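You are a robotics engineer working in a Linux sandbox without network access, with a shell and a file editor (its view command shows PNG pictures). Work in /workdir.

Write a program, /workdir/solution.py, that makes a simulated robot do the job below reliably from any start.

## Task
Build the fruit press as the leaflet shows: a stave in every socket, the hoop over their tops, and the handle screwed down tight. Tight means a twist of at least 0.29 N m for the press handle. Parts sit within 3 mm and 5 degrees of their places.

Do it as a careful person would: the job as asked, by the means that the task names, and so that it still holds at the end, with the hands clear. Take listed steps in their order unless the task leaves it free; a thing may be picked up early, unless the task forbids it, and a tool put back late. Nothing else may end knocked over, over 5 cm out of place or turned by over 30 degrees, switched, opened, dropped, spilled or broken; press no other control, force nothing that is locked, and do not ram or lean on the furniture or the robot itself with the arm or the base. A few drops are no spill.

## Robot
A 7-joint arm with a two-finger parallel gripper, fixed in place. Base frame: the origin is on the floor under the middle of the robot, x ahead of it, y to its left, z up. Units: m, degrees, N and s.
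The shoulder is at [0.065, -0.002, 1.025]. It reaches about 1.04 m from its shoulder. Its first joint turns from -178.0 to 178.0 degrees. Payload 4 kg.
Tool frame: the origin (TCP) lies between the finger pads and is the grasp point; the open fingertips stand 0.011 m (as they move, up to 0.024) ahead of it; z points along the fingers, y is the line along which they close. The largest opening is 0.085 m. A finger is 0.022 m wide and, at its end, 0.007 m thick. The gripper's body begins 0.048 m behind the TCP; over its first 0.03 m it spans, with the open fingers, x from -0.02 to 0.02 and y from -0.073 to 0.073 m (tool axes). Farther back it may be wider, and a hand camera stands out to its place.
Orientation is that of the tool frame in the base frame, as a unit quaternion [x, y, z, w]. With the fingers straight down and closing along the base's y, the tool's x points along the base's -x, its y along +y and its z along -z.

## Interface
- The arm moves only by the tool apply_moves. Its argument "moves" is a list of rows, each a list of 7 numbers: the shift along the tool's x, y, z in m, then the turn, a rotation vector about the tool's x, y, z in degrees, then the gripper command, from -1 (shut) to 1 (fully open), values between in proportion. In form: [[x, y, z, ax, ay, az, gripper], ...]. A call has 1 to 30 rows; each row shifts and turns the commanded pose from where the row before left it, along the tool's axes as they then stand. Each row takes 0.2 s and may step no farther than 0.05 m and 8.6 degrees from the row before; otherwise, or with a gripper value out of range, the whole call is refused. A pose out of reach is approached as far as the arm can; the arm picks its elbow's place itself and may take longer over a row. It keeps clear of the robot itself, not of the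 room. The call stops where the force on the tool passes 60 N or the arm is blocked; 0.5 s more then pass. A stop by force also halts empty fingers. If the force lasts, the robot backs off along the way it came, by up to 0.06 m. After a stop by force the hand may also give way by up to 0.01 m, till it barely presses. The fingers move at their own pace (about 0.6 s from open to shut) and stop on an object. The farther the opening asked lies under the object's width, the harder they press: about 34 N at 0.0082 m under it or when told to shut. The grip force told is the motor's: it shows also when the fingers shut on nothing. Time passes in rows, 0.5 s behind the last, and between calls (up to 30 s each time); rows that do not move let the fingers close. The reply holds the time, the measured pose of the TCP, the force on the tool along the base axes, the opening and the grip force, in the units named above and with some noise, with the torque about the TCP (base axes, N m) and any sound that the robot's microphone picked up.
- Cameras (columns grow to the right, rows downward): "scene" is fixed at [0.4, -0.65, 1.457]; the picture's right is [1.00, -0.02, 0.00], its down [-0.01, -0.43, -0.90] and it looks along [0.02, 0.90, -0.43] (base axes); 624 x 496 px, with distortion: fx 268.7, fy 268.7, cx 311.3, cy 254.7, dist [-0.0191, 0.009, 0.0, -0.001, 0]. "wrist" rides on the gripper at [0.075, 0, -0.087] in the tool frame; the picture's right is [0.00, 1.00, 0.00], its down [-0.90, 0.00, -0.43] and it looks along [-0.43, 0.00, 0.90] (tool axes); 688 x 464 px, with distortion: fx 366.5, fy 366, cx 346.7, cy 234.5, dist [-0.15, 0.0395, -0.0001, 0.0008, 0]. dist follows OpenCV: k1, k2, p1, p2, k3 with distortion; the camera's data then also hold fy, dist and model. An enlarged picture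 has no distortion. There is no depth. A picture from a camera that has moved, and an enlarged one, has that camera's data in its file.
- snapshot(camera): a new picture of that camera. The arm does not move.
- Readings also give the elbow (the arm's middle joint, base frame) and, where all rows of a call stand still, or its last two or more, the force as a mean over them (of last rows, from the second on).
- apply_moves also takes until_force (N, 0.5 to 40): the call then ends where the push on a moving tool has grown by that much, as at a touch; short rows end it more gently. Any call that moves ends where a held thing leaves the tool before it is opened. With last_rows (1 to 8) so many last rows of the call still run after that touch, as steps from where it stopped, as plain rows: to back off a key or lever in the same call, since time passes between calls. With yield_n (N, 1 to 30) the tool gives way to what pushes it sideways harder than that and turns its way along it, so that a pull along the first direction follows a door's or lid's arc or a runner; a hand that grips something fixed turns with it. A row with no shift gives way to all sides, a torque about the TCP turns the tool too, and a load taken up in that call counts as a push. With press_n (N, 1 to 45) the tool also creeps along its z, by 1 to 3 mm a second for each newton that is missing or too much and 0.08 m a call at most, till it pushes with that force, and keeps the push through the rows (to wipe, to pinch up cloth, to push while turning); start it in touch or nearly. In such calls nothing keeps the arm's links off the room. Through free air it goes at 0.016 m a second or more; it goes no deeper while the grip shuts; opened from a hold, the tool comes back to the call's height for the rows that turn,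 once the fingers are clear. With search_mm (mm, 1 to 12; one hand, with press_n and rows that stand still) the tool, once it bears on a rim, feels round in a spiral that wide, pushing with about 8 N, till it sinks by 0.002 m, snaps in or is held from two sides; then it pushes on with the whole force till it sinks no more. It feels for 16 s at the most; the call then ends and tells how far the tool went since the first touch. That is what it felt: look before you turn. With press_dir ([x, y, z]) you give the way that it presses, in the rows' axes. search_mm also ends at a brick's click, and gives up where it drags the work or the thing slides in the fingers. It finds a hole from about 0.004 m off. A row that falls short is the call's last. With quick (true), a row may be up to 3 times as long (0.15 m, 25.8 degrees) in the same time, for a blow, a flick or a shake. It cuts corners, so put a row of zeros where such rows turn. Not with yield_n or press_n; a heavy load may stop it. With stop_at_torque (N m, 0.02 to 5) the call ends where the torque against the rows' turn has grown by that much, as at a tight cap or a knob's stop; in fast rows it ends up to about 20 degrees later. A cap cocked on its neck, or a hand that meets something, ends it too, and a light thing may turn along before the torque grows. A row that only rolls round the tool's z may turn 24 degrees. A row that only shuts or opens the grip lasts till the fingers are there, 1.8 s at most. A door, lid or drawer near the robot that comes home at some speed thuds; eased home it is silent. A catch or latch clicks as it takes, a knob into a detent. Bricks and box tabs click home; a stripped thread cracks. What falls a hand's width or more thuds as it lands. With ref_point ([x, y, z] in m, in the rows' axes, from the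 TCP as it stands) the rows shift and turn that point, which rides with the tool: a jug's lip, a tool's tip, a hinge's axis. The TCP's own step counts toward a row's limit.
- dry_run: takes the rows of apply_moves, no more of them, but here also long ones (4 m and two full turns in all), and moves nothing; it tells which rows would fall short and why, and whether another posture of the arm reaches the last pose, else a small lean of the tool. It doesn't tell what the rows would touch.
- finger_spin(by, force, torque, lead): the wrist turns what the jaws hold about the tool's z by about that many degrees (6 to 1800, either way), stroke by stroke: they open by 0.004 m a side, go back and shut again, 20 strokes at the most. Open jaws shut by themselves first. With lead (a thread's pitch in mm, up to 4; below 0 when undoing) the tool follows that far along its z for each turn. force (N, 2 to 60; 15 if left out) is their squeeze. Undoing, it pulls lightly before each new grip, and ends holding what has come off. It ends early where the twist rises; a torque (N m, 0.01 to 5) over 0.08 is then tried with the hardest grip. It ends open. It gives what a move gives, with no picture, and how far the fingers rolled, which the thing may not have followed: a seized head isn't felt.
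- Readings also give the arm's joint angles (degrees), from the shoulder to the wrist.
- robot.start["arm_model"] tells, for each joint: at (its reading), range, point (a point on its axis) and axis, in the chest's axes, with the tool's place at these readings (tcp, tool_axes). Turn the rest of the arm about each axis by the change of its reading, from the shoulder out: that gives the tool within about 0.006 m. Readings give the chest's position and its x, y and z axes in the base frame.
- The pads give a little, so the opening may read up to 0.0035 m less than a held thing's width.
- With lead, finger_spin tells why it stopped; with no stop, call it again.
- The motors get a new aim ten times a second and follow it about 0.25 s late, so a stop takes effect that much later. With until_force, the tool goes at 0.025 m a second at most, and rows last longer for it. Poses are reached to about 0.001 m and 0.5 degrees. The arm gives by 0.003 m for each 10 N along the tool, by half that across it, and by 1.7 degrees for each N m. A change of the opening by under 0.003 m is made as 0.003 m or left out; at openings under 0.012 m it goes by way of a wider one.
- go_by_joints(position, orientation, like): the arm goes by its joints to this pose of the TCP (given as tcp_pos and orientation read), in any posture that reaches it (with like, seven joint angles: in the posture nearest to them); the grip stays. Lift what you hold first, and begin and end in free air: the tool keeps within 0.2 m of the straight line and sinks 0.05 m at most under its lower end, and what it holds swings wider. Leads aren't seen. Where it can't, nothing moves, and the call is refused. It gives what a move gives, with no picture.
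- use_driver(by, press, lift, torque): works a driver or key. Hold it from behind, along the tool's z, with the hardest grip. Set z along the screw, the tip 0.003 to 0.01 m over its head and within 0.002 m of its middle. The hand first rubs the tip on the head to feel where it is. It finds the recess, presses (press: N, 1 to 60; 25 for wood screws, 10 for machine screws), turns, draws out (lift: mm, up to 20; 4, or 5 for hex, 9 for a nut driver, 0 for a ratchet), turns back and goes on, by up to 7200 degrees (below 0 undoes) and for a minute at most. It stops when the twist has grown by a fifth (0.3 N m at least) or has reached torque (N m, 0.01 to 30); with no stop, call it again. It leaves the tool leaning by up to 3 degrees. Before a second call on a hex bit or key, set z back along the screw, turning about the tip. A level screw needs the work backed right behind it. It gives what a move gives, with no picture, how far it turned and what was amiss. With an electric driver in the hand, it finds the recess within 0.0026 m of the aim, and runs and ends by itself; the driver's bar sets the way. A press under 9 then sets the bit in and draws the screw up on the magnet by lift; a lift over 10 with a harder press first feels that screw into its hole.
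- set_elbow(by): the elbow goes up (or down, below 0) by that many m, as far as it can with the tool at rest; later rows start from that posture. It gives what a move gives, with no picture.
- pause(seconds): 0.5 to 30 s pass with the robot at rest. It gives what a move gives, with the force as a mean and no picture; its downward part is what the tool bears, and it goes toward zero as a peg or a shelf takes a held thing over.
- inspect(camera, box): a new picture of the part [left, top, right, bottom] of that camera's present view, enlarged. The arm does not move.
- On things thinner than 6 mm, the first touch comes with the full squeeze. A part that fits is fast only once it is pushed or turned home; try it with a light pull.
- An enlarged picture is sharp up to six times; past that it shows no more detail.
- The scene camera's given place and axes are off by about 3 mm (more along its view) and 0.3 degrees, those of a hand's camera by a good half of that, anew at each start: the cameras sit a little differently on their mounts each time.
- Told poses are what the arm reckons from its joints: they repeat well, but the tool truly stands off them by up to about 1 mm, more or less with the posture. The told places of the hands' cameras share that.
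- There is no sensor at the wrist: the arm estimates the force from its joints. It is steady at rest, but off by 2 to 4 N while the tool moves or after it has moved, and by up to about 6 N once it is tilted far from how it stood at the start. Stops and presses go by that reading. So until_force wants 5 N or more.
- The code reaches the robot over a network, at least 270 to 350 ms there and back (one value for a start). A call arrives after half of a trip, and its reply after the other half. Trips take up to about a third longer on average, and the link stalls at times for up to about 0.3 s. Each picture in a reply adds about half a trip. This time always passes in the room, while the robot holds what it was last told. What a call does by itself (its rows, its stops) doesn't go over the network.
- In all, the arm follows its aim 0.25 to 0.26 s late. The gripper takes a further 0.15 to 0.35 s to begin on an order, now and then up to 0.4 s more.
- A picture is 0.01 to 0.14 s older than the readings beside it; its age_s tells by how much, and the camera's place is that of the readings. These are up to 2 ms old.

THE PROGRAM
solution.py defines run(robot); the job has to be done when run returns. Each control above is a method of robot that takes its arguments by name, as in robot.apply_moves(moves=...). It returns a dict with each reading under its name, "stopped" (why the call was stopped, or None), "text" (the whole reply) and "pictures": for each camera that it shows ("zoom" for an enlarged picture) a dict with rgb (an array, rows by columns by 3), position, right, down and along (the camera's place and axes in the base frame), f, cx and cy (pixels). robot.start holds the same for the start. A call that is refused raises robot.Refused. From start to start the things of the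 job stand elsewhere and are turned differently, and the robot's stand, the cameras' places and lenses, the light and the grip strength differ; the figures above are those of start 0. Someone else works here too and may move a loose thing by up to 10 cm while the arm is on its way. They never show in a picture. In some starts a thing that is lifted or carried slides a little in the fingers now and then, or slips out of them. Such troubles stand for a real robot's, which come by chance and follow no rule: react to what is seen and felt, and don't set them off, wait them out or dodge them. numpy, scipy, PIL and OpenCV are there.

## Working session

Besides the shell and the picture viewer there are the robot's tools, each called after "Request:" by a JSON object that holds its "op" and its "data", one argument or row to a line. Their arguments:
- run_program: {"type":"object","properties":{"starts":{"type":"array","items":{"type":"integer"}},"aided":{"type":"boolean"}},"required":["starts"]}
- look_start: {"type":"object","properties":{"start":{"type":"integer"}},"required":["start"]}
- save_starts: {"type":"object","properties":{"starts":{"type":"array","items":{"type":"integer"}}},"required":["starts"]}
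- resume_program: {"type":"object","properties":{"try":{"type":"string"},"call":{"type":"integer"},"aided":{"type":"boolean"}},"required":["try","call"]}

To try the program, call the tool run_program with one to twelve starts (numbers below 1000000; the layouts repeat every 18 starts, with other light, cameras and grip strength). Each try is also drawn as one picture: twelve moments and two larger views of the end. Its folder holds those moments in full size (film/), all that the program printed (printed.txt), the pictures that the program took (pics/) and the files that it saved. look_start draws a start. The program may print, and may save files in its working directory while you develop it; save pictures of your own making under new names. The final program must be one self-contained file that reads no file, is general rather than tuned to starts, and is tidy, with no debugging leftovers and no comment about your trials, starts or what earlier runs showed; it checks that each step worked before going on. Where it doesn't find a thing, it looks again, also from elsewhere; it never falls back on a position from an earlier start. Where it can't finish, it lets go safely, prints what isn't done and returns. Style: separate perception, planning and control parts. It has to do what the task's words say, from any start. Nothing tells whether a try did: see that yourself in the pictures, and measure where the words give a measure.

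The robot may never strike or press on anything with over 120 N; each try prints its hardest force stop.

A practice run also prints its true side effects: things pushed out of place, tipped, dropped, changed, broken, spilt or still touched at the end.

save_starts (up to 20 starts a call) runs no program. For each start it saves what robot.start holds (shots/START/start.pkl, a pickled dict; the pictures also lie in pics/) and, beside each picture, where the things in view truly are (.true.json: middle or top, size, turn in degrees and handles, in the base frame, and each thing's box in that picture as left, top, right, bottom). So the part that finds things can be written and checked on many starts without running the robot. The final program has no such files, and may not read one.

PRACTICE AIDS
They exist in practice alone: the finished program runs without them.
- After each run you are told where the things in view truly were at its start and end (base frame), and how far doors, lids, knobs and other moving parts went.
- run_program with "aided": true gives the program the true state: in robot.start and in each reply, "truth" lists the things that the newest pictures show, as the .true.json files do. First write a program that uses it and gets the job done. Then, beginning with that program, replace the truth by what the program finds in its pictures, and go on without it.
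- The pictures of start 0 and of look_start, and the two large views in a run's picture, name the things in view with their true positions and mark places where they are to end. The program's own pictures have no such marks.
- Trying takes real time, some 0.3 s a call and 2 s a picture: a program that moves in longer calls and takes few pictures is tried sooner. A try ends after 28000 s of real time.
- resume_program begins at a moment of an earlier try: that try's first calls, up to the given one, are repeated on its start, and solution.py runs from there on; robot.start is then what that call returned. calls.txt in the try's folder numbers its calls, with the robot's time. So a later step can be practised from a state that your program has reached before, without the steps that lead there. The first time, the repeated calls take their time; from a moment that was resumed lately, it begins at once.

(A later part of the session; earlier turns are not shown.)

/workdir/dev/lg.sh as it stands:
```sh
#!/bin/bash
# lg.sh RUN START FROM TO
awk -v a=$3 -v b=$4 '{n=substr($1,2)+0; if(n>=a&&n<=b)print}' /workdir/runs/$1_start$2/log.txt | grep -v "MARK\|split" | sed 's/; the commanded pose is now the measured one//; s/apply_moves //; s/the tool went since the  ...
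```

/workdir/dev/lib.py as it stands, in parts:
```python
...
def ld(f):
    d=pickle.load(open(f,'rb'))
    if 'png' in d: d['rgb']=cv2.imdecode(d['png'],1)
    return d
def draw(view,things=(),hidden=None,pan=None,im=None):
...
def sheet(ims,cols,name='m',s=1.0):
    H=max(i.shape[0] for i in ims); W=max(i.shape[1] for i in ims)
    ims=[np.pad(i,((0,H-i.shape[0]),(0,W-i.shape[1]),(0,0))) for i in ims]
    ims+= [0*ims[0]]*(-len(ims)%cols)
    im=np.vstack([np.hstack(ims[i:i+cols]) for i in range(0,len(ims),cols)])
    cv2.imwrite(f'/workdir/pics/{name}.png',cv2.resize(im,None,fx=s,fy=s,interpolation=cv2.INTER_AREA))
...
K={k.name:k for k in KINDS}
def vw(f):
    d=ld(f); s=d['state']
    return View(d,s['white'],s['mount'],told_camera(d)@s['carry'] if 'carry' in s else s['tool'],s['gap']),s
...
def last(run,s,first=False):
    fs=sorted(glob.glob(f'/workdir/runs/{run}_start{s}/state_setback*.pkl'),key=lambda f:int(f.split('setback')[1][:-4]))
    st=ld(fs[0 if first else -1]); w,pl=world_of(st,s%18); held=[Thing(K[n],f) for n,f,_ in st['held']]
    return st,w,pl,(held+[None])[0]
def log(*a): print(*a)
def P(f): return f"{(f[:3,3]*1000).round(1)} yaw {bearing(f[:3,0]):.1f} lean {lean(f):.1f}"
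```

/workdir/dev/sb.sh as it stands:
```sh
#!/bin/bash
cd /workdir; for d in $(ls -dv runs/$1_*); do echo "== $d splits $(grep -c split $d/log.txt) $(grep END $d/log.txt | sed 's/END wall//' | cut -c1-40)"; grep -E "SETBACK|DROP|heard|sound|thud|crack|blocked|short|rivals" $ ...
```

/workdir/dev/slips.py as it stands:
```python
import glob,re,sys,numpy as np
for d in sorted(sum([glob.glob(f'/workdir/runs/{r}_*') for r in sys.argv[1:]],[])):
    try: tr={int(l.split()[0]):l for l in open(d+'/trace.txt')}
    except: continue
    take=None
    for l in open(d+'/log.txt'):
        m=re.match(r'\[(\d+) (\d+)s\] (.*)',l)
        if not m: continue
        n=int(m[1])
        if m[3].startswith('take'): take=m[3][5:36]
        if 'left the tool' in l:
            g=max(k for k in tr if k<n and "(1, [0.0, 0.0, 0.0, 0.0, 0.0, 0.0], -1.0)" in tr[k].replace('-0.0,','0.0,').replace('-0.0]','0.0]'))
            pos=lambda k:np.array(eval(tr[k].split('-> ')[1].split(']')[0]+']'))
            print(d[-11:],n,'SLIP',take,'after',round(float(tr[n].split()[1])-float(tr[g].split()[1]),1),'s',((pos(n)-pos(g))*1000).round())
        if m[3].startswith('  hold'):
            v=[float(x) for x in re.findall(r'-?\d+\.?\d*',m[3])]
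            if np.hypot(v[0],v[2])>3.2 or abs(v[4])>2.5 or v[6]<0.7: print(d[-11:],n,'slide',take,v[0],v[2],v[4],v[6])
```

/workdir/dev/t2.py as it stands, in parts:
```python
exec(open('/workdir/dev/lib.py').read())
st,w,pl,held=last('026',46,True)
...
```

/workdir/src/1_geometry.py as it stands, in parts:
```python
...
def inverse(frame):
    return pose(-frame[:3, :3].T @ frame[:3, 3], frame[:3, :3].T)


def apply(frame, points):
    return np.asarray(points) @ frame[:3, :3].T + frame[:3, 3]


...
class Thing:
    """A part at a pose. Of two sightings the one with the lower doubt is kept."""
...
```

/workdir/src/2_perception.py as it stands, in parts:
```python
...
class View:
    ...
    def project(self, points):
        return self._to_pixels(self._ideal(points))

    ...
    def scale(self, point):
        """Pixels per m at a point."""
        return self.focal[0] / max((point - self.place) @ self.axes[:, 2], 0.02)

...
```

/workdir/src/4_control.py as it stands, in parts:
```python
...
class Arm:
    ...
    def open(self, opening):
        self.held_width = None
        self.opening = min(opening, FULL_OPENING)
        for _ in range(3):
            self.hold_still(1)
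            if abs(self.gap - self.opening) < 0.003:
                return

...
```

Request:
{"op": "run_program", "data": {
  "starts": [18,22,24,25,26,27,30,32,19,20,28,35]
}}

```text
start 18: the program ran to its end; ended at 1160 s after 489 calls; force stops 0; side effects: none; picture: runs/027_start18/film.png
truly, at the start (base frame, m): fruit press pan middle [0.612, 0.333, 0.843], turned 48.0 degrees; pressing plate middle [0.769, 0.22, 0.755], turned -46.0 degrees; pressing block middle [0.586, 0.124, 0.758], turned 15.0 degrees; pressing block middle [0.646, 0.038, 0.758], turned 32.0 degrees; pressing block middle [0.684, 0.168, 0.758], turned 115.0 degrees; thrust collar middle [0.378, 0.278, 0.746], turned -49.0 degrees; oak stave middle [0.418, 0.396, 0.746], turned -48.0 degrees; oak stave middle [0.331, 0.376, 0.746], turned -43.0 degrees; oak stave middle [0.282, 0.477, 0.746], turned -50.0 degrees; oak stave middle [0.216, 0.479, 0.746], turned -41.0 degrees; oak stave middle [0.214, 0.55, 0.746], turned -39.0 degrees; oak stave middle [0.168, 0.69, 0.746], turned -57.0 degrees; oak stave middle [0.507, 0.541, 0.746], turned -27.0 degrees; oak stave middle [0.422, 0.556, 0.746], turned -48.0 degrees; oak stave middle [0.399, 0.606, 0.746], turned -49.0 degrees; oak stave middle [0.352, 0.62, 0.746], turned -44.0 degrees
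truly, at the end (base frame, m): fruit press pan middle [0.612, 0.333, 0.843], turned 48.0 degrees; pressing plate middle [0.603, 0.34, 0.795], turned 35.0 degrees; pressing block middle [0.603, 0.34, 0.828], turned 47.0 degrees; pressing block middle [0.604, 0.34, 0.9], turned 31.0 degrees; pressing block middle [0.602, 0.341, 0.864], turned 60.0 degrees; thrust collar middle [0.378, 0.278, 0.746], turned -49.0 degrees; oak stave middle [0.546, 0.369, 0.842], turned 63.0 degrees; oak stave middle [0.545, 0.327, 0.838], turned 89.0 degrees; oak stave middle [0.68, 0.103, 0.802], turned -116.0 degrees; oak stave middle [0.216, 0.479, 0.746], turned -41.0 degrees; oak stave middle [0.214, 0.55, 0.746], turned -39.0 degrees; oak stave middle [0.168, 0.69, 0.746], turned -57.0 degrees; oak stave middle [0.631, 0.397, 0.842], turned -27.0 degrees; oak stave middle [0.599, 0.404, 0.842], turned 3.0 degrees; oak stave middle [0.399, 0.606, 0.746], turned -49.0 degrees; oak stave middle [0.352, 0.62, 0.746], turned -44.0 degrees
GAVE UP NoWay('no pose within reach is clear')
built 8

start 22: the program ran to its end; ended at 859 s after 367 calls; force stops 0; side effects: none; picture: runs/027_start22/film.png
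truly, at the start (base frame, m): fruit press pan middle [0.614, 0.024, 0.843], turned -90.0 degrees; pressing plate middle [0.637, -0.193, 0.755], turned -103.0 degrees; pressing block middle [0.464, -0.169, 0.758], turned -100.0 degrees; pressing block middle [0.539, -0.348, 0.758], turned 172.0 degrees; pressing block middle [0.625, -0.353, 0.758], turned 137.0 degrees; thrust collar middle [0.456, -0.252, 0.746], turned -62.0 degrees; oak stave middle [0.486, 0.177, 0.746], turned -90.0 degrees; oak stave middle [0.456, 0.232, 0.746], turned -95.0 degrees; oak stave middle [0.473, 0.282, 0.746], turned -93.0 degrees; oak stave middle [0.458, 0.339, 0.746], turned -94.0 degrees; oak stave middle [0.45, 0.398, 0.746], turned -91.0 degrees; oak stave middle [0.535, 0.507, 0.746], turned -71.0 degrees; oak stave middle [0.671, 0.162, 0.746], turned -98.0 degrees; oak stave middle [0.662, 0.239, 0.746], turned -95.0 degrees; oak stave middle [0.628, 0.294, 0.746], turned -94.0 degrees; oak stave middle [0.618, 0.347, 0.746], turned -93.0 degrees
truly, at the end (base frame, m): fruit press pan middle [0.614, 0.024, 0.843], turned -90.0 degrees; pressing plate middle [0.627, 0.025, 0.795], turned -103.0 degrees; pressing block middle [0.627, 0.024, 0.828], turned -102.0 degrees; pressing block middle [0.627, 0.024, 0.864], turned 154.0 degrees; pressing block middle [0.625, 0.024, 0.9], turned 159.0 degrees; thrust collar middle [0.456, -0.252, 0.746], turned -62.0 degrees; oak stave middle [0.486, 0.177, 0.746], turned -90.0 degrees; oak stave middle [0.627, -0.314, 0.802], turned 179.0 degrees; oak stave middle [0.684, 0.035, 0.837], turned -62.0 degrees; oak stave middle [0.458, 0.339, 0.746], turned -94.0 degrees; oak stave middle [0.642, -0.038, 0.842], turned 15.0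 degrees; oak stave middle [0.671, -0.022, 0.842], turned 45.0 degrees; oak stave middle [0.69, 0.005, 0.843], turned 75.0 degrees; oak stave middle [0.618, 0.347, 0.746], turned -93.0 degrees; oak stave middle [0.634, 0.4, 0.746], turned -80.0 degrees; oak stave middle [0.728, 0.457, 0.746], turned -89.0 degrees
GAVE UP NoWay('no pose within reach is clear')
built 7

start 24: the program ran to its end; ended at 1892 s after 840 calls; force stops 0; side effects: none; picture: runs/027_start24/film.png
truly, at the start (base frame, m): fruit press pan middle [0.641, 0.139, 0.843], turned -92.0 degrees; pressing plate middle [0.689, -0.072, 0.755], turned -177.0 degrees; pressing block middle [0.558, -0.08, 0.758], turned 72.0 degrees; pressing block middle [0.436, 0.207, 0.758], turned -102.0 degrees; pressing block middle [0.501, -0.248, 0.758], turned 116.0 degrees; thrust collar middle [0.483, -0.157, 0.746], turned 56.0 degrees; oak stave middle [0.486, 0.276, 0.746], turned -82.0 degrees; oak stave middle [0.479, 0.343, 0.746], turned -84.0 degrees; oak stave middle [0.443, 0.397, 0.746], turned -91.0 degrees; oak stave middle [0.454, 0.444, 0.746], turned -86.0 degrees; oak stave middle [0.45, 0.503, 0.746], turned -87.0 degrees; oak stave middle [0.487, 0.564, 0.746], turned -100.0 degrees; oak stave middle [0.678, 0.293, 0.746], turned -94.0 degrees; oak stave middle [0.696, 0.344, 0.746], turned -84.0 degrees; oak stave middle [0.64, 0.391, 0.746], turned -91.0 degrees; oak stave middle [0.611, 0.438, 0.746], turned -87.0 degrees
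truly, at the end (base frame, m): fruit press pan middle [0.641, 0.139, 0.843], turned -92.0 degrees; pressing plate middle [0.654, 0.139, 0.795], turned -165.0 degrees; pressing block middle [0.654, 0.139, 0.828], turned 68.0 degrees; pressing block middle [0.653, 0.14, 0.9], turned -39.0 degrees; pressing block middle [0.653, 0.14, 0.864], turned -138.0 degrees; thrust collar middle [0.654, 0.139, 0.924], turned 76.0 degrees; oak stave middle [0.668, 0.077, 0.842], turned 13.0 degrees; oak stave middle [0.716, 0.154, 0.842], turned 103.0 degrees; oak stave middle [0.592, 0.157, 0.842], turned -107.0 degrees; oak stave middle [0.609, 0.185, 0.842], turned 43.0 degrees; oak stave middle [0.607, 0.095, 0.842], turned -47.0 degrees; oak stave middle [0.591, 0.124, 0.842], turned 103.0 degrees; oak stave middle [0.635, 0.078, 0.842], turned -17.0 degrees; oak stave middle [0.697, 0.092, 0.842], turned 43.0 degrees; oak stave middle [0.7, 0.183, 0.842], turned 134.0 degrees; oak stave middle [0.671, 0.2, 0.842], turned -17.0 degrees
built 19

start 25: the program ran to its end; ended at 285 s after 116 calls; force stops 0; side effects: none; picture: runs/027_start25/film.png
truly, at the start (base frame, m): fruit press pan middle [0.637, -0.049, 0.843], turned -89.0 degrees; pressing plate middle [0.603, -0.302, 0.755], turned -52.0 degrees; pressing block middle [0.436, -0.431, 0.758], turned -41.0 degrees; pressing block middle [0.444, -0.348, 0.758], turned -69.0 degrees; pressing block middle [0.407, -0.151, 0.758], turned 110.0 degrees; thrust collar middle [0.555, -0.194, 0.746], turned 170.0 degrees; oak stave middle [0.47, 0.092, 0.746], turned -98.0 degrees; oak stave middle [0.464, 0.146, 0.746], turned -87.0 degrees; oak stave middle [0.466, 0.191, 0.746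], turned -87.0 degrees; oak stave middle [0.453, 0.234, 0.746], turned -92.0 degrees; oak stave middle [0.467, 0.283, 0.746], turned -96.0 degrees; oak stave middle [0.495, 0.348, 0.746], turned -98.0 degrees; oak stave middle [0.678, 0.082, 0.746], turned -91.0 degrees; oak stave middle [0.679, 0.132, 0.746], turned -92.0 degrees; oak stave middle [0.632, 0.191, 0.746], turned -101.0 degrees; oak stave middle [0.614, 0.247, 0.746], turned -94.0 degrees
truly, at the end (base frame, m): fruit press pan middle [0.637, -0.049, 0.843], turned -89.0 degrees; pressing plate middle [0.623, -0.102, 0.813], turned -29.0 degrees; pressing block middle [0.436, -0.431, 0.758], turned -41.0 degrees; pressing block middle [0.444, -0.348, 0.758], turned -69.0 degrees; pressing block middle [0.407, -0.151, 0.758], turned 110.0 degrees; thrust collar middle [0.555, -0.194, 0.746], turned 170.0 degrees; oak stave middle [0.47, 0.092, 0.746], turned -98.0 degrees; oak stave middle [0.464, 0.146, 0.746], turned -87.0 degrees; oak stave middle [0.466, 0.191, 0.746], turned -87.0 degrees; oak stave middle [0.453, 0.234, 0.746], turned -92.0 degrees; oak stave middle [0.467, 0.283, 0.746], turned -96.0 degrees; oak stave middle [0.495, 0.348, 0.746], turned -98.0 degrees; oak stave middle [0.678, 0.082, 0.746], turned -91.0 degrees; oak stave middle [0.679, 0.132, 0.746], turned -92.0 degrees; oak stave middle [0.632, 0.191, 0.746], turned -101.0 degrees; oak stave middle [0.614, 0.247, 0.746], turned -94.0 degrees
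GAVE UP Setback('no plate can be taken')
built 0

start 26: the program ran to its end; ended at 2125 s after 926 calls; force stops 0; side effects: none; picture: runs/027_start26/film.png
truly, at the start (base frame, m): fruit press pan middle [0.656, 0.158, 0.843], turned -44.0 degrees; pressing plate middle [0.872, 0.072, 0.755], turned -15.0 degrees; pressing block middle [0.746, -0.135, 0.758], turned -152.0 degrees; pressing block middle [0.855, -0.12, 0.758], turned 79.0 degrees; pressing block middle [0.788, -0.049, 0.758], turned 82.0 degrees; thrust collar middle [0.674, -0.04, 0.746], turned -15.0 degrees; oak stave middle [0.504, 0.2, 0.746], turned -41.0 degrees; oak stave middle [0.418, 0.203, 0.746], turned -44.0 degrees; oak stave middle [0.415, 0.272, 0.746], turned -47.0 degrees; oak stave middle [0.389, 0.308, 0.746], turned -44.0 degrees; oak stave middle [0.329, 0.316, 0.746], turned -36.0 degrees; oak stave middle [0.281, 0.381, 0.746], turned -53.0 degrees; oak stave middle [0.634, 0.334, 0.746], turned -55.0 degrees; oak stave middle [0.551, 0.325, 0.746], turned -49.0 degrees; oak stave middle [0.53, 0.386, 0.746], turned -51.0 degrees; oak stave middle [0.488, 0.414, 0.746], turned -41.0 degrees
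truly, at the end (base frame, m): fruit press pan middle [0.656, 0.158, 0.843], turned -45.0 degrees; pressing plate middle [0.665, 0.166, 0.795], turned -6.0 degrees; pressing block middle [0.664, 0.166, 0.864], turned -154.0 degrees; pressing block middle [0.665, 0.166, 0.828], turned -179.0 degrees; pressing block middle [0.665, 0.166, 0.9], turned -106.0 degrees; thrust collar middle [0.665, 0.166, 0.924], turned 3.0 degrees; oak stave middle [0.72, 0.135, 0.842], turned -120.0 degrees; oak stave middle [0.601, 0.166, 0.842], turned 90.0 degrees; oak stave middle [0.633, 0.111, 0.842], turned -30.0 degrees; oak stave middle [0.61, 0.134, 0.842], turned -59.0 degrees; oak stave middle [0.609, 0.198, 0.842], turned -120.0 degrees; oak stave middle [0.697, 0.111, 0.842], turned 30.0 degrees; oak stave middle [0.665, 0.103, 0.842], turned 1.0 degrees; oak stave middle [0.664, 0.231, 0.842], turned 0.0 degrees; oak stave middle [0.632, 0.222, 0.842], turned -149.0 degrees; oak stave middle [0.72, 0.199, 0.842], turned 120.0 degrees
built 19

start 27: the program ran to its end; ended at 366 s after 153 calls; force stops 0; side effects: none; picture: runs/027_start27/film.png
truly, at the start (base frame, m): fruit press pan middle [0.488, 0.324, 0.843], turned -52.0 degrees; pressing plate middle [0.675, 0.221, 0.755], turned -40.0 degrees; pressing block middle [0.51, 0.111, 0.758], turned 17.0 degrees; pressing block middle [0.652, 0.064, 0.758], turned -32.0 degrees; pressing block middle [0.727, 0.008, 0.758], turned 32.0 degrees; thrust collar middle [0.719, 0.103, 0.746], turned -96.0 degrees; oak stave middle [0.261, 0.323, 0.746], turned -42.0 degrees; oak stave middle [0.232, 0.362, 0.746], turned -40.0 degrees; oak stave middle [0.194, 0.403, 0.746], turned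 -42.0 degrees; oak stave middle [0.171, 0.445, 0.746], turned -42.0 degrees; oak stave middle [0.112, 0.465, 0.746], turned -46.0 degrees; oak stave middle [0.065, 0.515, 0.746], turned -73.0 degrees; oak stave middle [0.385, 0.437, 0.746], turned -36.0 degrees; oak stave middle [0.398, 0.532, 0.746], turned -40.0 degrees; oak stave middle [0.323, 0.533, 0.746], turned -50.0 degrees; oak stave middle [0.28, 0.571, 0.746], turned -46.0 degrees
truly, at the end (base frame, m): 
GAVE UP Setback('the fingers did not get a good hold of the plate')
built 0

start 30: the program ran to its end; ended at 360 s after 148 calls; force stops 0; side effects: none; picture: runs/027_start30/film.png
truly, at the start (base frame, m): fruit press pan middle [0.507, 0.442, 0.843], turned -45.0 degrees; pressing plate middle [0.715, 0.373, 0.755], turned -56.0 degrees; pressing block middle [0.401, 0.236, 0.758], turned 165.0 degrees; pressing block middle [0.674, 0.141, 0.758], turned 126.0 degrees; pressing block middle [0.794, 0.004, 0.758], turned -33.0 degrees; thrust collar middle [0.549, 0.226, 0.746], turned 37.0 degrees; oak stave middle [0.301, 0.432, 0.746], turned -52.0 degrees; oak stave middle [0.277, 0.481, 0.746], turned -46.0 degrees; oak stave middle [0.245, 0.515, 0.746], turned -51.0 degrees; oak stave middle [0.199, 0.544, 0.746], turned -50.0 degrees; oak stave middle [0.145, 0.563, 0.746], turned -46.0 degrees; oak stave middle [0.117, 0.599, 0.746], turned -51.0 degrees; oak stave middle [0.426, 0.556, 0.746], turned -50.0 degrees; oak stave middle [0.39, 0.594, 0.746], turned -43.0 degrees; oak stave middle [0.351, 0.638, 0.746], turned -45.0 degrees; oak stave middle [0.314, 0.675, 0.746], turned -43.0 degrees
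truly, at the end (base frame, m): fruit press pan middle [0.507, 0.442, 0.843], turned -45.0 degrees; pressing plate middle [0.345, 0.362, 0.759], turned -86.0 degrees; pressing block middle [0.401, 0.236, 0.758], turned 165.0 degrees; pressing block middle [0.674, 0.141, 0.758], turned 126.0 degrees; pressing block middle [0.794, 0.004, 0.758], turned -33.0 degrees; thrust collar middle [0.549, 0.226, 0.746], turned 37.0 degrees; oak stave middle [0.301, 0.432, 0.746], turned -52.0 degrees; oak stave middle [0.277, 0.481, 0.746], turned -46.0 degrees; oak stave middle [0.245, 0.515, 0.746], turned -51.0 degrees; oak stave middle [0.199, 0.544, 0.746], turned -50.0 degrees; oak stave middle [0.145, 0.563, 0.746], turned -46.0 degrees; oak stave middle [0.117, 0.599, 0.746], turned -51.0 degrees; oak stave middle [0.426, 0.556, 0.746], turned -50.0 degrees; oak stave middle [0.39, 0.594, 0.746], turned -43.0 degrees; oak stave middle [0.351, 0.638, 0.746], turned -45.0 degrees; oak stave middle [0.314, 0.675, 0.746], turned -43.0 degrees
GAVE UP Setback('no plate can be taken')
built 0

start 32: the program ran to its end; ended at 359 s after 139 calls; force stops 0; side effects: none; picture: runs/027_start32/film.png
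truly, at the start (base frame, m): fruit press pan middle [0.322, -0.493, 0.843], turned -137.0 degrees; pressing plate middle [0.218, -0.646, 0.755], turned 129.0 degrees; pressing block middle [0.11, -0.584, 0.758], turned -45.0 degrees; pressing block middle [-0.038, -0.656, 0.758], turned -90.0 degrees; pressing block middle [-0.012, -0.55, 0.758], turned -177.0 degrees; thrust collar middle [0.195, -0.353, 0.746], turned -35.0 degrees; oak stave middle [0.342, -0.286, 0.746], turned -136.0 degrees; oak stave middle [0.365, -0.234, 0.746], turned -139.0 degrees; oak stave middle [0.386, -0.188, 0.746], turned -140.0 degrees; oak stave middle [0.436, -0.153, 0.746], turned -143.0 degrees; oak stave middle [0.47, -0.115, 0.746], turned -133.0 degrees; oak stave middle [0.593, -0.094, 0.746], turned -127.0 degrees; oak stave middle [0.433, -0.398, 0.746], turned -136.0 degrees; oak stave middle [0.478, -0.371, 0.746], turned -141.0 degrees; oak stave middle [0.584, -0.371, 0.746], turned -135.0 degrees; oak stave middle [0.56, -0.288, 0.746], turned -132.0 degrees
truly, at the end (base frame, m): fruit press pan middle [0.322, -0.493, 0.843], turned -137.0 degrees; pressing plate middle [0.333, -0.383, 0.791], turned 167.0 degrees; pressing block middle [0.11, -0.584, 0.758], turned -45.0 degrees; pressing block middle [-0.038, -0.656, 0.758], turned -90.0 degrees; pressing block middle [-0.012, -0.55, 0.758], turned -177.0 degrees; thrust collar middle [0.195, -0.353, 0.746], turned -35.0 degrees; oak stave middle [0.342, -0.286, 0.746], turned -136.0 degrees; oak stave middle [0.365, -0.234, 0.746], turned -139.0 degrees; oak stave middle [0.386, -0.188, 0.746], turned -140.0 degrees; oak stave middle [0.436, -0.153, 0.746], turned -143.0 degrees; oak stave middle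 [0.47, -0.115, 0.746], turned -133.0 degrees; oak stave middle [0.593, -0.094, 0.746], turned -127.0 degrees; oak stave middle [0.433, -0.398, 0.746], turned -136.0 degrees; oak stave middle [0.478, -0.371, 0.746], turned -141.0 degrees; oak stave middle [0.584, -0.371, 0.746], turned -135.0 degrees; oak stave middle [0.56, -0.288, 0.746], turned -132.0 degrees
GAVE UP Setback('no plate can be taken')
built 0

start 19: the program ran to its end; ended at 4229 s after 1766 calls; force stops 0; side effects: none; picture: runs/027_start19/film.png
truly, at the start (base frame, m): fruit press pan middle [0.525, 0.324, 0.843], turned -47.0 degrees; pressing plate middle [0.704, 0.23, 0.755], turned -53.0 degrees; pressing block middle [0.623, 0.079, 0.758], turned 71.0 degrees; pressing block middle [0.602, 0.171, 0.758], turned 115.0 degrees; pressing block middle [0.763, -0.1, 0.758], turned 70.0 degrees; thrust collar middle [0.564, 0.026, 0.746], turned -23.0 degrees; oak stave middle [0.306, 0.345, 0.746], turned -45.0 degrees; oak stave middle [0.293, 0.407, 0.746], turned -31.0 degrees; oak stave middle [0.243, 0.449, 0.746], turned -54.0 degrees; oak stave middle [0.186, 0.475, 0.746], turned -48.0 degrees; oak stave middle [0.153, 0.511, 0.746], turned -45.0 degrees; oak stave middle [0.134, 0.66, 0.746], turned -40.0 degrees; oak stave middle [0.458, 0.501, 0.746], turned -61.0 degrees; oak stave middle [0.408, 0.539, 0.746], turned -38.0 degrees; oak stave middle [0.369, 0.571, 0.746], turned -44.0 degrees; oak stave middle [0.364, 0.647, 0.746], turned -40.0 degrees
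truly, at the end (base frame, m): fruit press pan middle [0.525, 0.324, 0.843], turned -47.0 degrees; pressing plate middle [0.534, 0.333, 0.795], turned -44.0 degrees; pressing block middle [0.534, 0.333, 0.864], turned 95.0 degrees; pressing block middle [0.533, 0.333, 0.828], turned -172.0 degrees; pressing block middle [0.535, 0.332, 0.9], turned 127.0 degrees; thrust collar middle [0.534, 0.333, 0.924], turned 5.0 degrees; oak stave middle [0.48, 0.367, 0.842], turned -122.0 degrees; oak stave middle [0.48, 0.303, 0.843], turned 118.0 degrees; oak stave middle [0.569, 0.388, 0.843], turned 148.0 degrees; oak stave middle [0.536, 0.398, 0.843], turned 178.0 degrees; oak stave middle [0.471, 0.334, 0.843], turned -92.0 degrees; oak stave middle [0.589, 0.298, 0.842], turned -122.0 degrees; oak stave middle [0.598, 0.33, 0.842], turned -92.0 degrees; oak stave middle [0.592, 0.363, 0.843], turned -62.0 degrees; oak stave middle [0.564, 0.277, 0.843], turned 28.0 degrees; oak stave middle [0.504, 0.389, 0.843], turned -152.0 degrees
GAVE UP Setback('no handle can be taken')
built 18

start 20: the program ran to its end; ended at 2285 s after 971 calls; force stops 0; side effects: none; picture: runs/027_start20/film.png
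truly, at the start (base frame, m): fruit press pan middle [0.581, 0.014, 0.843], turned -88.0 degrees; pressing plate middle [0.495, -0.181, 0.755], turned 37.0 degrees; pressing block middle [0.505, -0.378, 0.758], turned 158.0 degrees; pressing block middle [0.398, -0.355, 0.758], turned -87.0 degrees; pressing block middle [0.365, -0.242, 0.758], turned -136.0 degrees; thrust collar middle [0.467, -0.286, 0.746], turned -100.0 degrees; oak stave middle [0.424, 0.181, 0.746], turned -86.0 degrees; oak stave middle [0.439, 0.235, 0.746], turned -82.0 degrees; oak stave middle [0.404, 0.301, 0.746], turned -90.0 degrees; oak stave middle [0.448, 0.354, 0.746], turned -93.0 degrees; oak stave middle [0.435, 0.402, 0.746], turned -95.0 degrees; oak stave middle [0.523, 0.523, 0.746], turned -100.0 degrees; oak stave middle [0.612, 0.167, 0.746], turned -89.0 degrees; oak stave middle [0.582, 0.228, 0.746], turned -83.0 degrees; oak stave middle [0.582, 0.276, 0.746], turned -92.0 degrees; oak stave middle [0.653, 0.326, 0.746], turned -84.0 degrees
truly, at the end (base frame, m): fruit press pan middle [0.581, 0.014, 0.843], turned -88.0 degrees; pressing plate middle [0.593, 0.016, 0.795], turned 81.0 degrees; pressing block middle [0.593, 0.016, 0.864], turned -82.0 degrees; pressing block middle [0.594, 0.015, 0.9], turned -42.0 degrees; pressing block middle [0.593, 0.015, 0.828], turned -75.0 degrees; thrust collar middle [0.552, 0.001, 0.81], turned 146.0 degrees; oak stave middle [0.573, 0.076, 0.842], turned -163.0 degrees; oak stave middle [0.579, -0.047, 0.842], turned -13.0 degrees; oak stave middle [0.654, 0.034, 0.842], turned 107.0 degrees; oak stave middle [0.549, -0.032, 0.842], turned -43.0 degrees; oak stave middle [0.546, 0.058, 0.842], turned -133.0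 degrees; oak stave middle [0.53, 0.029, 0.842], turned 77.0 degrees; oak stave middle [0.612, -0.046, 0.842], turned 17.0 degrees; oak stave middle [0.64, -0.028, 0.842], turned 47.0 degrees; oak stave middle [0.636, 0.062, 0.842], turned -43.0 degrees; oak stave middle [0.607, 0.077, 0.842], turned 167.0 degrees
GAVE UP Setback('no collar can be taken')
built 17

start 28: the program ran to its end; ended at 429 s after 140 calls; force stops 0; side effects: none; picture: runs/027_start28/film.png
truly, at the start (base frame, m): fruit press pan middle [0.571, 0.038, 0.843], turned -96.0 degrees; pressing plate middle [0.628, -0.175, 0.755], turned 155.0 degrees; pressing block middle [0.503, -0.131, 0.758], turned -84.0 degrees; pressing block middle [0.428, -0.333, 0.758], turned 148.0 degrees; pressing block middle [0.373, -0.166, 0.758], turned -86.0 degrees; thrust collar middle [0.385, -0.077, 0.746], turned 40.0 degrees; oak stave middle [0.414, 0.184, 0.746], turned -96.0 degrees; oak stave middle [0.438, 0.237, 0.746], turned -90.0 degrees; oak stave middle [0.398, 0.286, 0.746], turned -91.0 degrees; oak stave middle [0.448, 0.341, 0.746], turned -78.0 degrees; oak stave middle [0.423, 0.397, 0.746], turned -87.0 degrees; oak stave middle [0.542, 0.521, 0.746], turned -76.0 degrees; oak stave middle [0.592, 0.195, 0.746], turned -89.0 degrees; oak stave middle [0.581, 0.252, 0.746], turned -90.0 degrees; oak stave middle [0.609, 0.294, 0.746], turned -88.0 degrees; oak stave middle [0.602, 0.34, 0.746], turned -88.0 degrees
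truly, at the end (base frame, m): fruit press pan middle [0.571, 0.038, 0.843], turned -96.0 degrees; pressing plate middle [0.499, 0.042, 0.811], turned 94.0 degrees; pressing block middle [0.503, -0.131, 0.758], turned -84.0 degrees; pressing block middle [0.428, -0.333, 0.758], turned 148.0 degrees; pressing block middle [0.373, -0.166, 0.758], turned -86.0 degrees; thrust collar middle [0.385, -0.077, 0.746], turned 40.0 degrees; oak stave middle [0.414, 0.184, 0.746], turned -96.0 degrees; oak stave middle [0.438, 0.237, 0.746], turned -90.0 degrees; oak stave middle [0.398, 0.286, 0.746], turned -91.0 degrees; oak stave middle [0.448, 0.341, 0.746], turned -78.0 degrees; oak stave middle [0.423, 0.397, 0.746], turned -87.0 degrees; oak stave middle [0.542, 0.521, 0.746], turned -76.0 degrees; oak stave middle [0.592, 0.195, 0.746], turned -89.0 degrees; oak stave middle [0.581, 0.252, 0.746], turned -90.0 degrees; oak stave middle [0.609, 0.294, 0.746], turned -88.0 degrees; oak stave middle [0.602, 0.34, 0.746], turned -88.0 degrees
GAVE UP Setback('the fingers did not get a good hold of the plate')
built 0

start 35: the program ran to its end; ended at 352 s after 147 calls; force stops 0; side effects: none; picture: runs/027_start35/film.png
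truly, at the start (base frame, m): fruit press pan middle [0.612, -0.047, 0.843], turned -88.0 degrees; pressing plate middle [0.657, -0.269, 0.755], turned -65.0 degrees; pressing block middle [0.481, -0.218, 0.758], turned 79.0 degrees; pressing block middle [0.505, -0.319, 0.758], turned -71.0 degrees; pressing block middle [0.493, -0.429, 0.758], turned 66.0 degrees; thrust collar middle [0.408, -0.403, 0.746], turned -115.0 degrees; oak stave middle [0.499, 0.108, 0.746], turned -104.0 degrees; oak stave middle [0.464, 0.175, 0.746], turned -94.0 degrees; oak stave middle [0.46, 0.24, 0.746], turned -79.0 degrees; oak stave middle [0.477, 0.295, 0.746], turned -89.0 degrees; oak stave middle [0.451, 0.353, 0.746], turned -93.0 degrees; oak stave middle [0.469, 0.428, 0.746], turned -74.0 degrees; oak stave middle [0.659, 0.104, 0.746], turned -76.0 degrees; oak stave middle [0.644, 0.183, 0.746], turned -88.0 degrees; oak stave middle [0.652, 0.232, 0.746], turned -93.0 degrees; oak stave middle [0.63, 0.278, 0.746], turned -94.0 degrees
truly, at the end (base frame, m): fruit press pan middle [0.612, -0.047, 0.843], turned -88.0 degrees; pressing plate middle [0.559, -0.265, 0.755], turned 28.0 degrees; pressing block middle [0.481, -0.218, 0.758], turned 79.0 degrees; pressing block middle [0.496, -0.329, 0.758], turned -76.0 degrees; pressing block middle [0.493, -0.429, 0.758], turned 66.0 degrees; thrust collar middle [0.408, -0.403, 0.746], turned -115.0 degrees; oak stave middle [0.499, 0.108, 0.746], turned -104.0 degrees; oak stave middle [0.464, 0.175, 0.746], turned -94.0 degrees; oak stave middle [0.46, 0.24, 0.746], turned -79.0 degrees; oak stave middle [0.477, 0.295, 0.746], turned -89.0 degrees; oak stave middle [0.451, 0.353, 0.746], turned -93.0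 degrees; oak stave middle [0.469, 0.428, 0.746], turned -74.0 degrees; oak stave middle [0.659, 0.104, 0.746], turned -76.0 degrees; oak stave middle [0.644, 0.183, 0.746], turned -88.0 degrees; oak stave middle [0.652, 0.232, 0.746], turned -93.0 degrees; oak stave middle [0.63, 0.278, 0.746], turned -94.0 degrees
GAVE UP Setback('the fingers did not get a good hold of the plate')
built 0
```

```bash
cd /workdir && bash dev/sb.sh 027 | grep -v "slipped out\|thud\|rivals" | cut -c1-80 | sed 's/^1 //; s/ [0-9]*s\]/]/; s/splits.*//' | tr '\n' ';' | sed 's/==/\n==/g' | tr -s ' '; cat > dev/t.py <<'EOF'
exec(open('/workdir/dev/lib.py').read())
ims=[]
for s,p in ((25,[0.623,-0.102,0.813]),(27,None),(30,[0.345,0.362,0.759]),(32,[0.333,-0.383,0.791]),(28,[0.499,0.042,0.811]),(35,[0.559,-0.265,0.755])):
    d=f'/workdir/runs/027_start{s}'; n=min(int(f.split('setback')[1][:-4]) for f in glob.glob(d+'/state_setback*'))
    fs=[f for f in sorted(glob.glob(d+'/0*.pkl')) if int(f[-8:-4])>n][:6]
    st=vw(fs[-1])[1]; pl=[Thing(K[n],f) for n,f,_ in st['loose'] if n=='plate']
    p=np.array(p) if p else pl[0].middle
    for f in fs[:3]:
        v,_=vw(f); u=v.project(p); r=int(0.11*v.scale(p)); im=cv2.resize(cv2.getRectSubPix(draw(v,pl),(2*r,2*r),(float(u[0]),float(u[1]))),(260,260)); cv2.putText(im,str(s),(3,14),0,0.5,(0,255,255)); ims.append(im)
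sheet(ims,6)
EOF
python3 dev/t.py
```

```text
== runs/027_start18 ;[40] DROP plate 0 [-10. -4. 245.];[85] DROP block 1 [-24. 3. 246.];[311] DROP stave 8 [ 76. 57. 138.];[327] the stave does not lie as it did;[339] the stave does not lie as it did;[419] the stave did not go into its socket;4 [457] no pose within reach is clear;
== runs/027_start19 ;[47] DROP plate 0 [-14. -17. 260.];[174] DROP stave 4 [ -3. -269. 110.];[239] DROP stave 5 [ 61. -24. 141.];[305] DROP stave 6 [-58. 273. 137.];[556] DROP stave 10 [-26. -79. 136.];[771] DROP hoop 16 [ -0. -3. 235.];4 [898] no hoop can be taken;[1096] DROP handle 18 [ -2. -1. 239.];[1226] no handle can be taken;[1276] the handle is not seen in its place;5 [1401] no handle can be taken;
== runs/027_start20 ;[290] DROP stave 9 [ 25. 203. 135.];[410] the stave did not go into its socket;[440] DROP stave 12 [-75. 116. 143.];[537] DROP stave 14 [-67. 125. 147.];[624] DROP hoop 16 [ 38. -179. 197.];[639] the hoop does not lie as it did;[674] DROP collar 17 [-26. -48. 244.];7 [754] no collar can be taken;
== runs/027_start22 ;[155] DROP stave 5 [ 62. -59. 134.];[249] DROP stave 7 [ 77. 43. 139.];7 [301] no pose within reach is clear;
== runs/027_start24 ;[41] DROP plate 0 [ 21. -39. 254.];[101] DROP block 1 [-60. 61. 262.];[195] DROP block 3 [ -5. -201. 94.];[307] DROP stave 6 [-113. 133. 97.];[372] DROP stave 7 [-98. 143. 114.];[543] DROP stave 12 [-73. 6. 141.];[637] DROP stave 14 [-84. 78. 129.];
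== runs/027_start25 ;[46] DROP plate 0 [ -7. -14. 248.];[66] the fingers did not get a good hold of the plate;6 [75] no plate can be taken;[116] ! apply_moves out of reach, approached as far as the arm can: ro;
== runs/027_start26 ;[65] DROP block 1 [ 0. -2. 245.];[154] DROP stave 4 [-73. 126. 87.];[236] DROP stave 5 [-116. 121. 117.];[349] DROP stave 8 [ 68. 275. 115.];[400] DROP stave 9 [ 32. 117. 145.];[452] DROP stave 10 [-72. -47. 162.];[597] DROP stave 13 [-35. 94. 154.];2 [616] the fingers did not get a good hold of the stave;[754] DROP stave 15 [-45. 147. 124.];
== runs/027_start27 ;[42] DROP plate 0 [ -2. -38. 258.];7 [62] the fingers did not get a good hold of the plate;
== runs/027_start28 ;[47] DROP plate 0 [-23. 0. 257.];7 [66] the fingers did not get a good hold of the plate;
== runs/027_start30 ;[64] DROP plate 0 [-92. 16. 265.];3 [83] the fingers did not get a good hold of the plate;3 [125] no plate can be taken;
== runs/027_start32 ;[46] DROP plate 0 [-101. 47. 276.];7 [82] no plate can be taken;[137] ! apply_moves out of reach, approached as far as the arm can: ro;
== runs/027_start35 ;[43] DROP plate 0 [ -57. -103. 276.];7 [62] the fingers did not get a good hold of the plate;Traceback (most recent call last):
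  File "/workdir/dev/t.py", line 7, in <module>
    p=np.array(p) if p else pl[0].middle
                            ~~^^^
IndexError: list index out of range
```

View /workdir/pics/m.png

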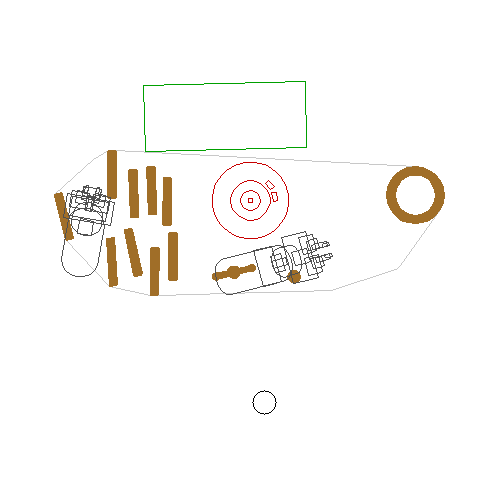

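```bash
cd /workdir && cat > dev/t.py <<'EOF'
exec(open('/workdir/dev/lib.py').read())
ims=[]
for s in (25,27,30,32,28,35):
    d=f'/workdir/runs/027_start{s}'; n=min(int(f.split('setback')[1][:-4]) for f in glob.glob(d+'/state_setback*'))
    fs=[f for f in sorted(glob.glob(d+'/0*.pkl')) if int(f[-8:-4])>n]
    pl=next(p for p in ([Thing(K[n],fr) for n,fr,_ in ld(f)['state']['loose'] if n=='plate'] for f in fs[4:]) if p)
    p=pl[0].middle; print(s,P(pl[0].frame))
    for f in fs[:3]:
        v,_=vw(f); u=v.project(p); r=int(0.11*v.scale(p)); im=cv2.resize(cv2.getRectSubPix(draw(v,pl),(2*r,2*r),(float(u[0]),float(u[1]))),(260,260)); cv2.putText(im,str(s),(3,14),0,0.5,(0,255,255)); ims.append(im)
sheet(ims,6)
EOF
python3 dev/t.py
```

```text
25 [ 622.4 -102.8  813.8] yaw -63.5 lean 2.0
27 [646.5 215.2 756.7] yaw 121.8 lean 0.5
30 [714.  375.  740.8] yaw 152.8 lean 0.0
32 [ 332.9 -385.9  791.9] yaw 159.4 lean 125.0
28 [499.   41.8 811.8] yaw -126.6 lean 39.9
35 [ 558.4 -264.9  757.4] yaw 80.7 lean 1.9
```

View /workdir/pics/m.png

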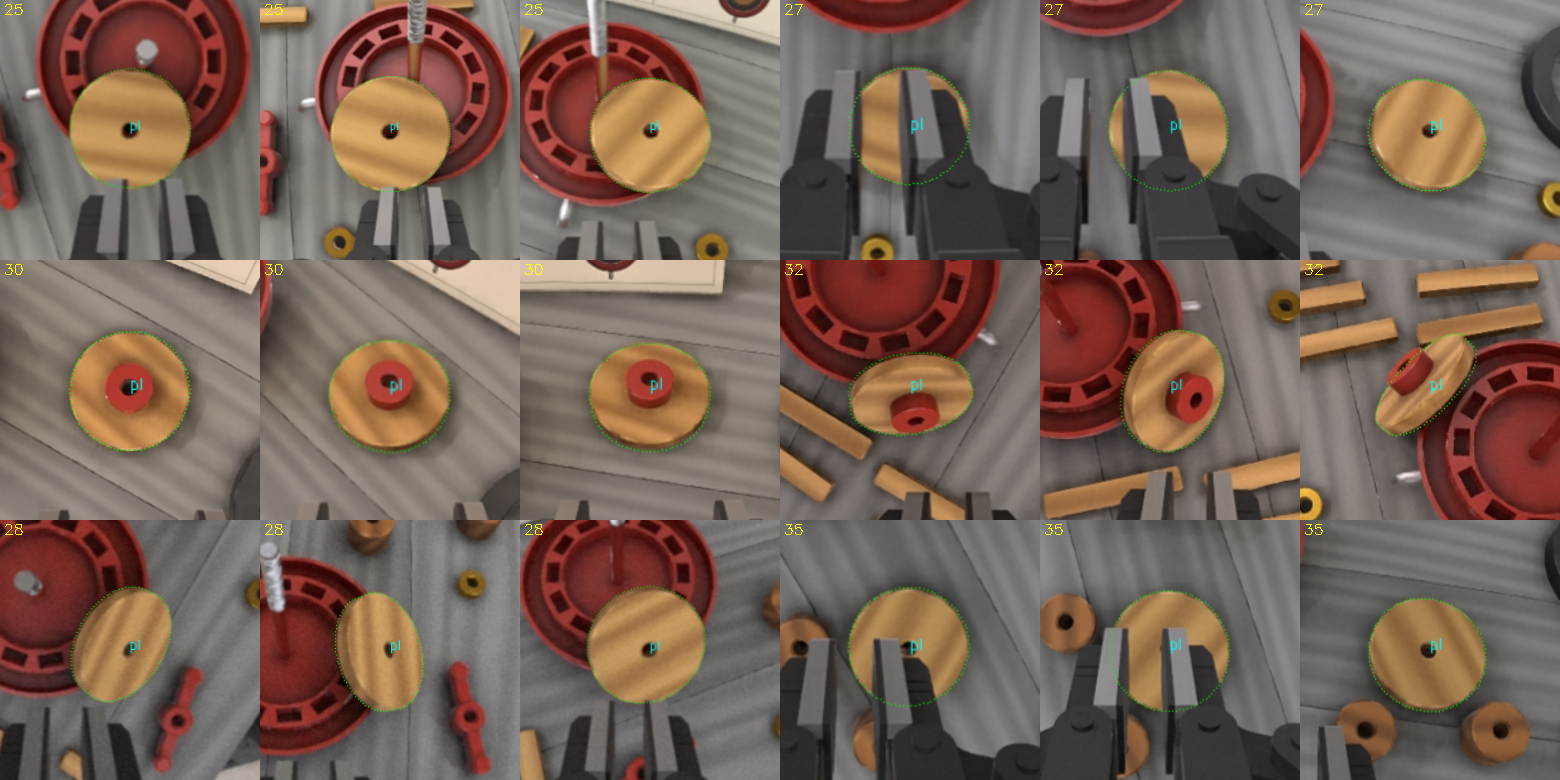

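```bash
cd /workdir && python3 dev/slips.py 017 018 019 020 021 022 023 026 027 | grep SLIP | sed 's/\[[^]]*\]//' | awk '{k=$4; print k}' | sort | uniq -c; cat runs/0{17,18,19,20,21,22,23,26,27}_*/log.txt | grep -o "\] take [a-z]*" | sort | uniq -c; cat > dev/t.py <<'EOF'
exec(open('/workdir/dev/lib.py').read())
import re
for d in sorted(glob.glob('/workdir/runs/01[789]_*')+glob.glob('/workdir/runs/02[0-7]_*')):
    try: L=open(d+'/log.txt').read()
    except: continue
    drops=[int(x) for x in re.findall(r'\[(\d+) \d+s\] DROP',L)]
    for n in re.findall(r'\[(\d+) \d+s\] SETBACK the part slipped',L):
        if any(0<=int(n)-x<5 for x in drops): continue
        try: st=ld(f'{d}/state_setback{n}.pkl')
        except: continue
        if not st['held']: continue
        k,f,_=st['held'][0]; t=Thing(K[k],st['tool']@f); m=apply(inverse(st['pan']),t.middle)
        if k!='stave' or np.hypot(*m[:2])<0.15: print(d[-11:],k,'r',round(np.hypot(*m[:2])*1000),'z',round(m[2]*1000),end=' | ')
EOF
python3 dev/t.py
```

```text
      8 block
      5 collar
      3 hoop
      4 plate
     34 stave
    200 ] take block
     44 ] take collar
     40 ] take handle
     51 ] take hoop
    104 ] take plate
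   1228 ] take stave
/022_start2 plate r 218 z 55 | 023_start10 hoop r 429 z 50 | 023_start11 plate r 156 z 91 | 023_start11 plate r 1 z 174 | 023_start11 collar r 180 z 147 | 023_start13 hoop r 473 z 49 | /023_start2 block r 270 z 113 | /023_start2 collar r 291 z 74 | /023_start3 block r 319 z 57 | /023_start3 block r 266 z 57 | /023_start3 stave r 147 z 153 | /023_start6 stave r 130 z 157 | 026_start53 hoop r 280 z 130 | 027_start18 block r 307 z 59 | 027_start24 block r 238 z 57 | 027_start24 block r 416 z 59 | 027_start24 collar r 255 z 108 | 027_start26 stave r 117 z 46 | 027_start26 stave r 137 z 46 | 027_start30 plate r 214 z 56 | 
```

```bash
cd /workdir && cat > dev/crop.py <<'EOF'
exec(open('/workdir/dev/lib.py').read())
ims=[]
for a in sys.argv[1:]:
    run,s,n,z,*rest=a.split(':'); n=int(n)
    d=f'/workdir/runs/{run}_start{s}'
    fs=[f for f in sorted(glob.glob(d+'/0*.pkl')) if int(f[-8:-4])>n]
    st=ld(fs[min(5,len(fs)-1)])['state']; p=apply(st['pan'],Z*float(z)) if not rest else np.array([float(rest[0]),float(rest[1]),0.74+float(z)])
    near=[t for t in (Thing(K[k],fr) for k,fr,_ in st['loose']) if np.linalg.norm(t.middle-p)<0.12]
    print(a,[(t.kind.name,P(inverse(st['pan'])@t.frame)) for t in near])
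    for f in fs[:3]:
        v,_=vw(f); u=v.project(p); r=int(0.11*v.scale(p)); im=cv2.resize(cv2.getRectSubPix(draw(v,near),(2*r,2*r),(float(u[0]),float(u[1]))),(260,260)); cv2.putText(im,a,(3,14),0,0.5,(0,255,255)); ims.append(im)
sheet(ims,6)
EOF
python3 dev/crop.py 027:22:249:0.1 027:18:311:0.1 027:18:419:0.1 027:20:410:0.1 027:19:771:0.15 027:19:1096:0.18; bash dev/lg.sh 027 18 405 440 130 | grep -v "seat\|hunt\|stray"; bash dev/lg.sh 027 20 400 416 130| grep -v "seat\|hunt\|stray"
```

```text
027:22:249:0.1 []
027:18:311:0.1 []
027:18:419:0.1 []
027:20:410:0.1 []
027:19:771:0.15 []
[405 973s] take stave [411. 372. 803.] tilt 0 q [47. 33.  0. 84.  0. 63. -2.] cost 0.6
[409 979s]   seen [ 0.11 -0.88  0.  ] -0.1 1.0 0.886879569065025
[415 992s] bring stave q [36. 39.  0. 68.  0. 72. 57.] cost 1.3
[416 992s]   hold [-0.28  0.27  0.93] [0.29 0.56 0.05] 0.88
[416 992s]   pan [-0.38  0.21 -0.  ] -0.1 0.79 140
[418 998s]    ! stopped in row 15: touch
[418 998s]   down [ 1.8  7.1 10.9] yaw 0.2 lean 1.6 [-4.1 -1.1  2.8]
[419 999s] SETBACK the stave did not go into its socket
[422 1007s]    ! stopped in row 17: touch
[422 1007s] aside [679.3 102.7 743.5] yaw 63.6 lean 1.0
[424 1010s] examine [680. 102. 771.] ['stave']
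[432 1035s]   missing ['stave']
[400 887s]    ! stopped in row 10: touch
[400 887s]   down [-0.2  0.4 17.7] yaw -0.0 lean 0.1 [ 1.4 -0.4  1.9]
[402 890s]    ! stopped in row 8: touch
[402 890s]   down [ 0.2 -0.2 17.8] yaw -0.0 lean 0.1 [0.7 0.3 1.8]
[404 894s]    ! stopped in row 8: touch
[404 894s]   down [-0.7 -0.4 18.1] yaw -0.0 lean 0.1 [1.1 0.5 1.3]
[406 898s]    ! stopped in row 8: touch
[406 898s]   down [-0.1 -0.9 17.6] yaw -0.0 lean 0.1 [0.8 0.2 0.6]
[408 901s]    ! stopped in row 8: touch
[408 901s]   down [-0.6 -0.8 17.6] yaw -0.0 lean 0.1 [0.5 1.9 1.8]
[410 904s] SETBACK the stave did not go into its socket
[411 905s] bring stave q [ -6.  28.   0.  89.   0.  63. -37.] cost 1.0
[412 905s]   hold [-0.75  0.03  0.62] [-0.33 -1.47  0.  ] 1.02
[412 905s]   pan [ 0.56 -0.17 -0.  ] 0.21 0.83 117
[414 911s]   down [ 0.6 -0.5 -0.7] yaw -0.1 lean 0.2 [ 0.4 -0.2  7.1]Traceback (most recent call last):
  File "/workdir/dev/crop.py", line 7, in <module>
    st=ld(fs[min(5,len(fs)-1)])['state']; p=apply(st['pan'],Z*float(z)) if not rest else np.array([float(rest[0]),float(rest[1]),0.74+float(z)])
          ~~^^^^^^^^^^^^^^^^^^
IndexError: list index out of range
```

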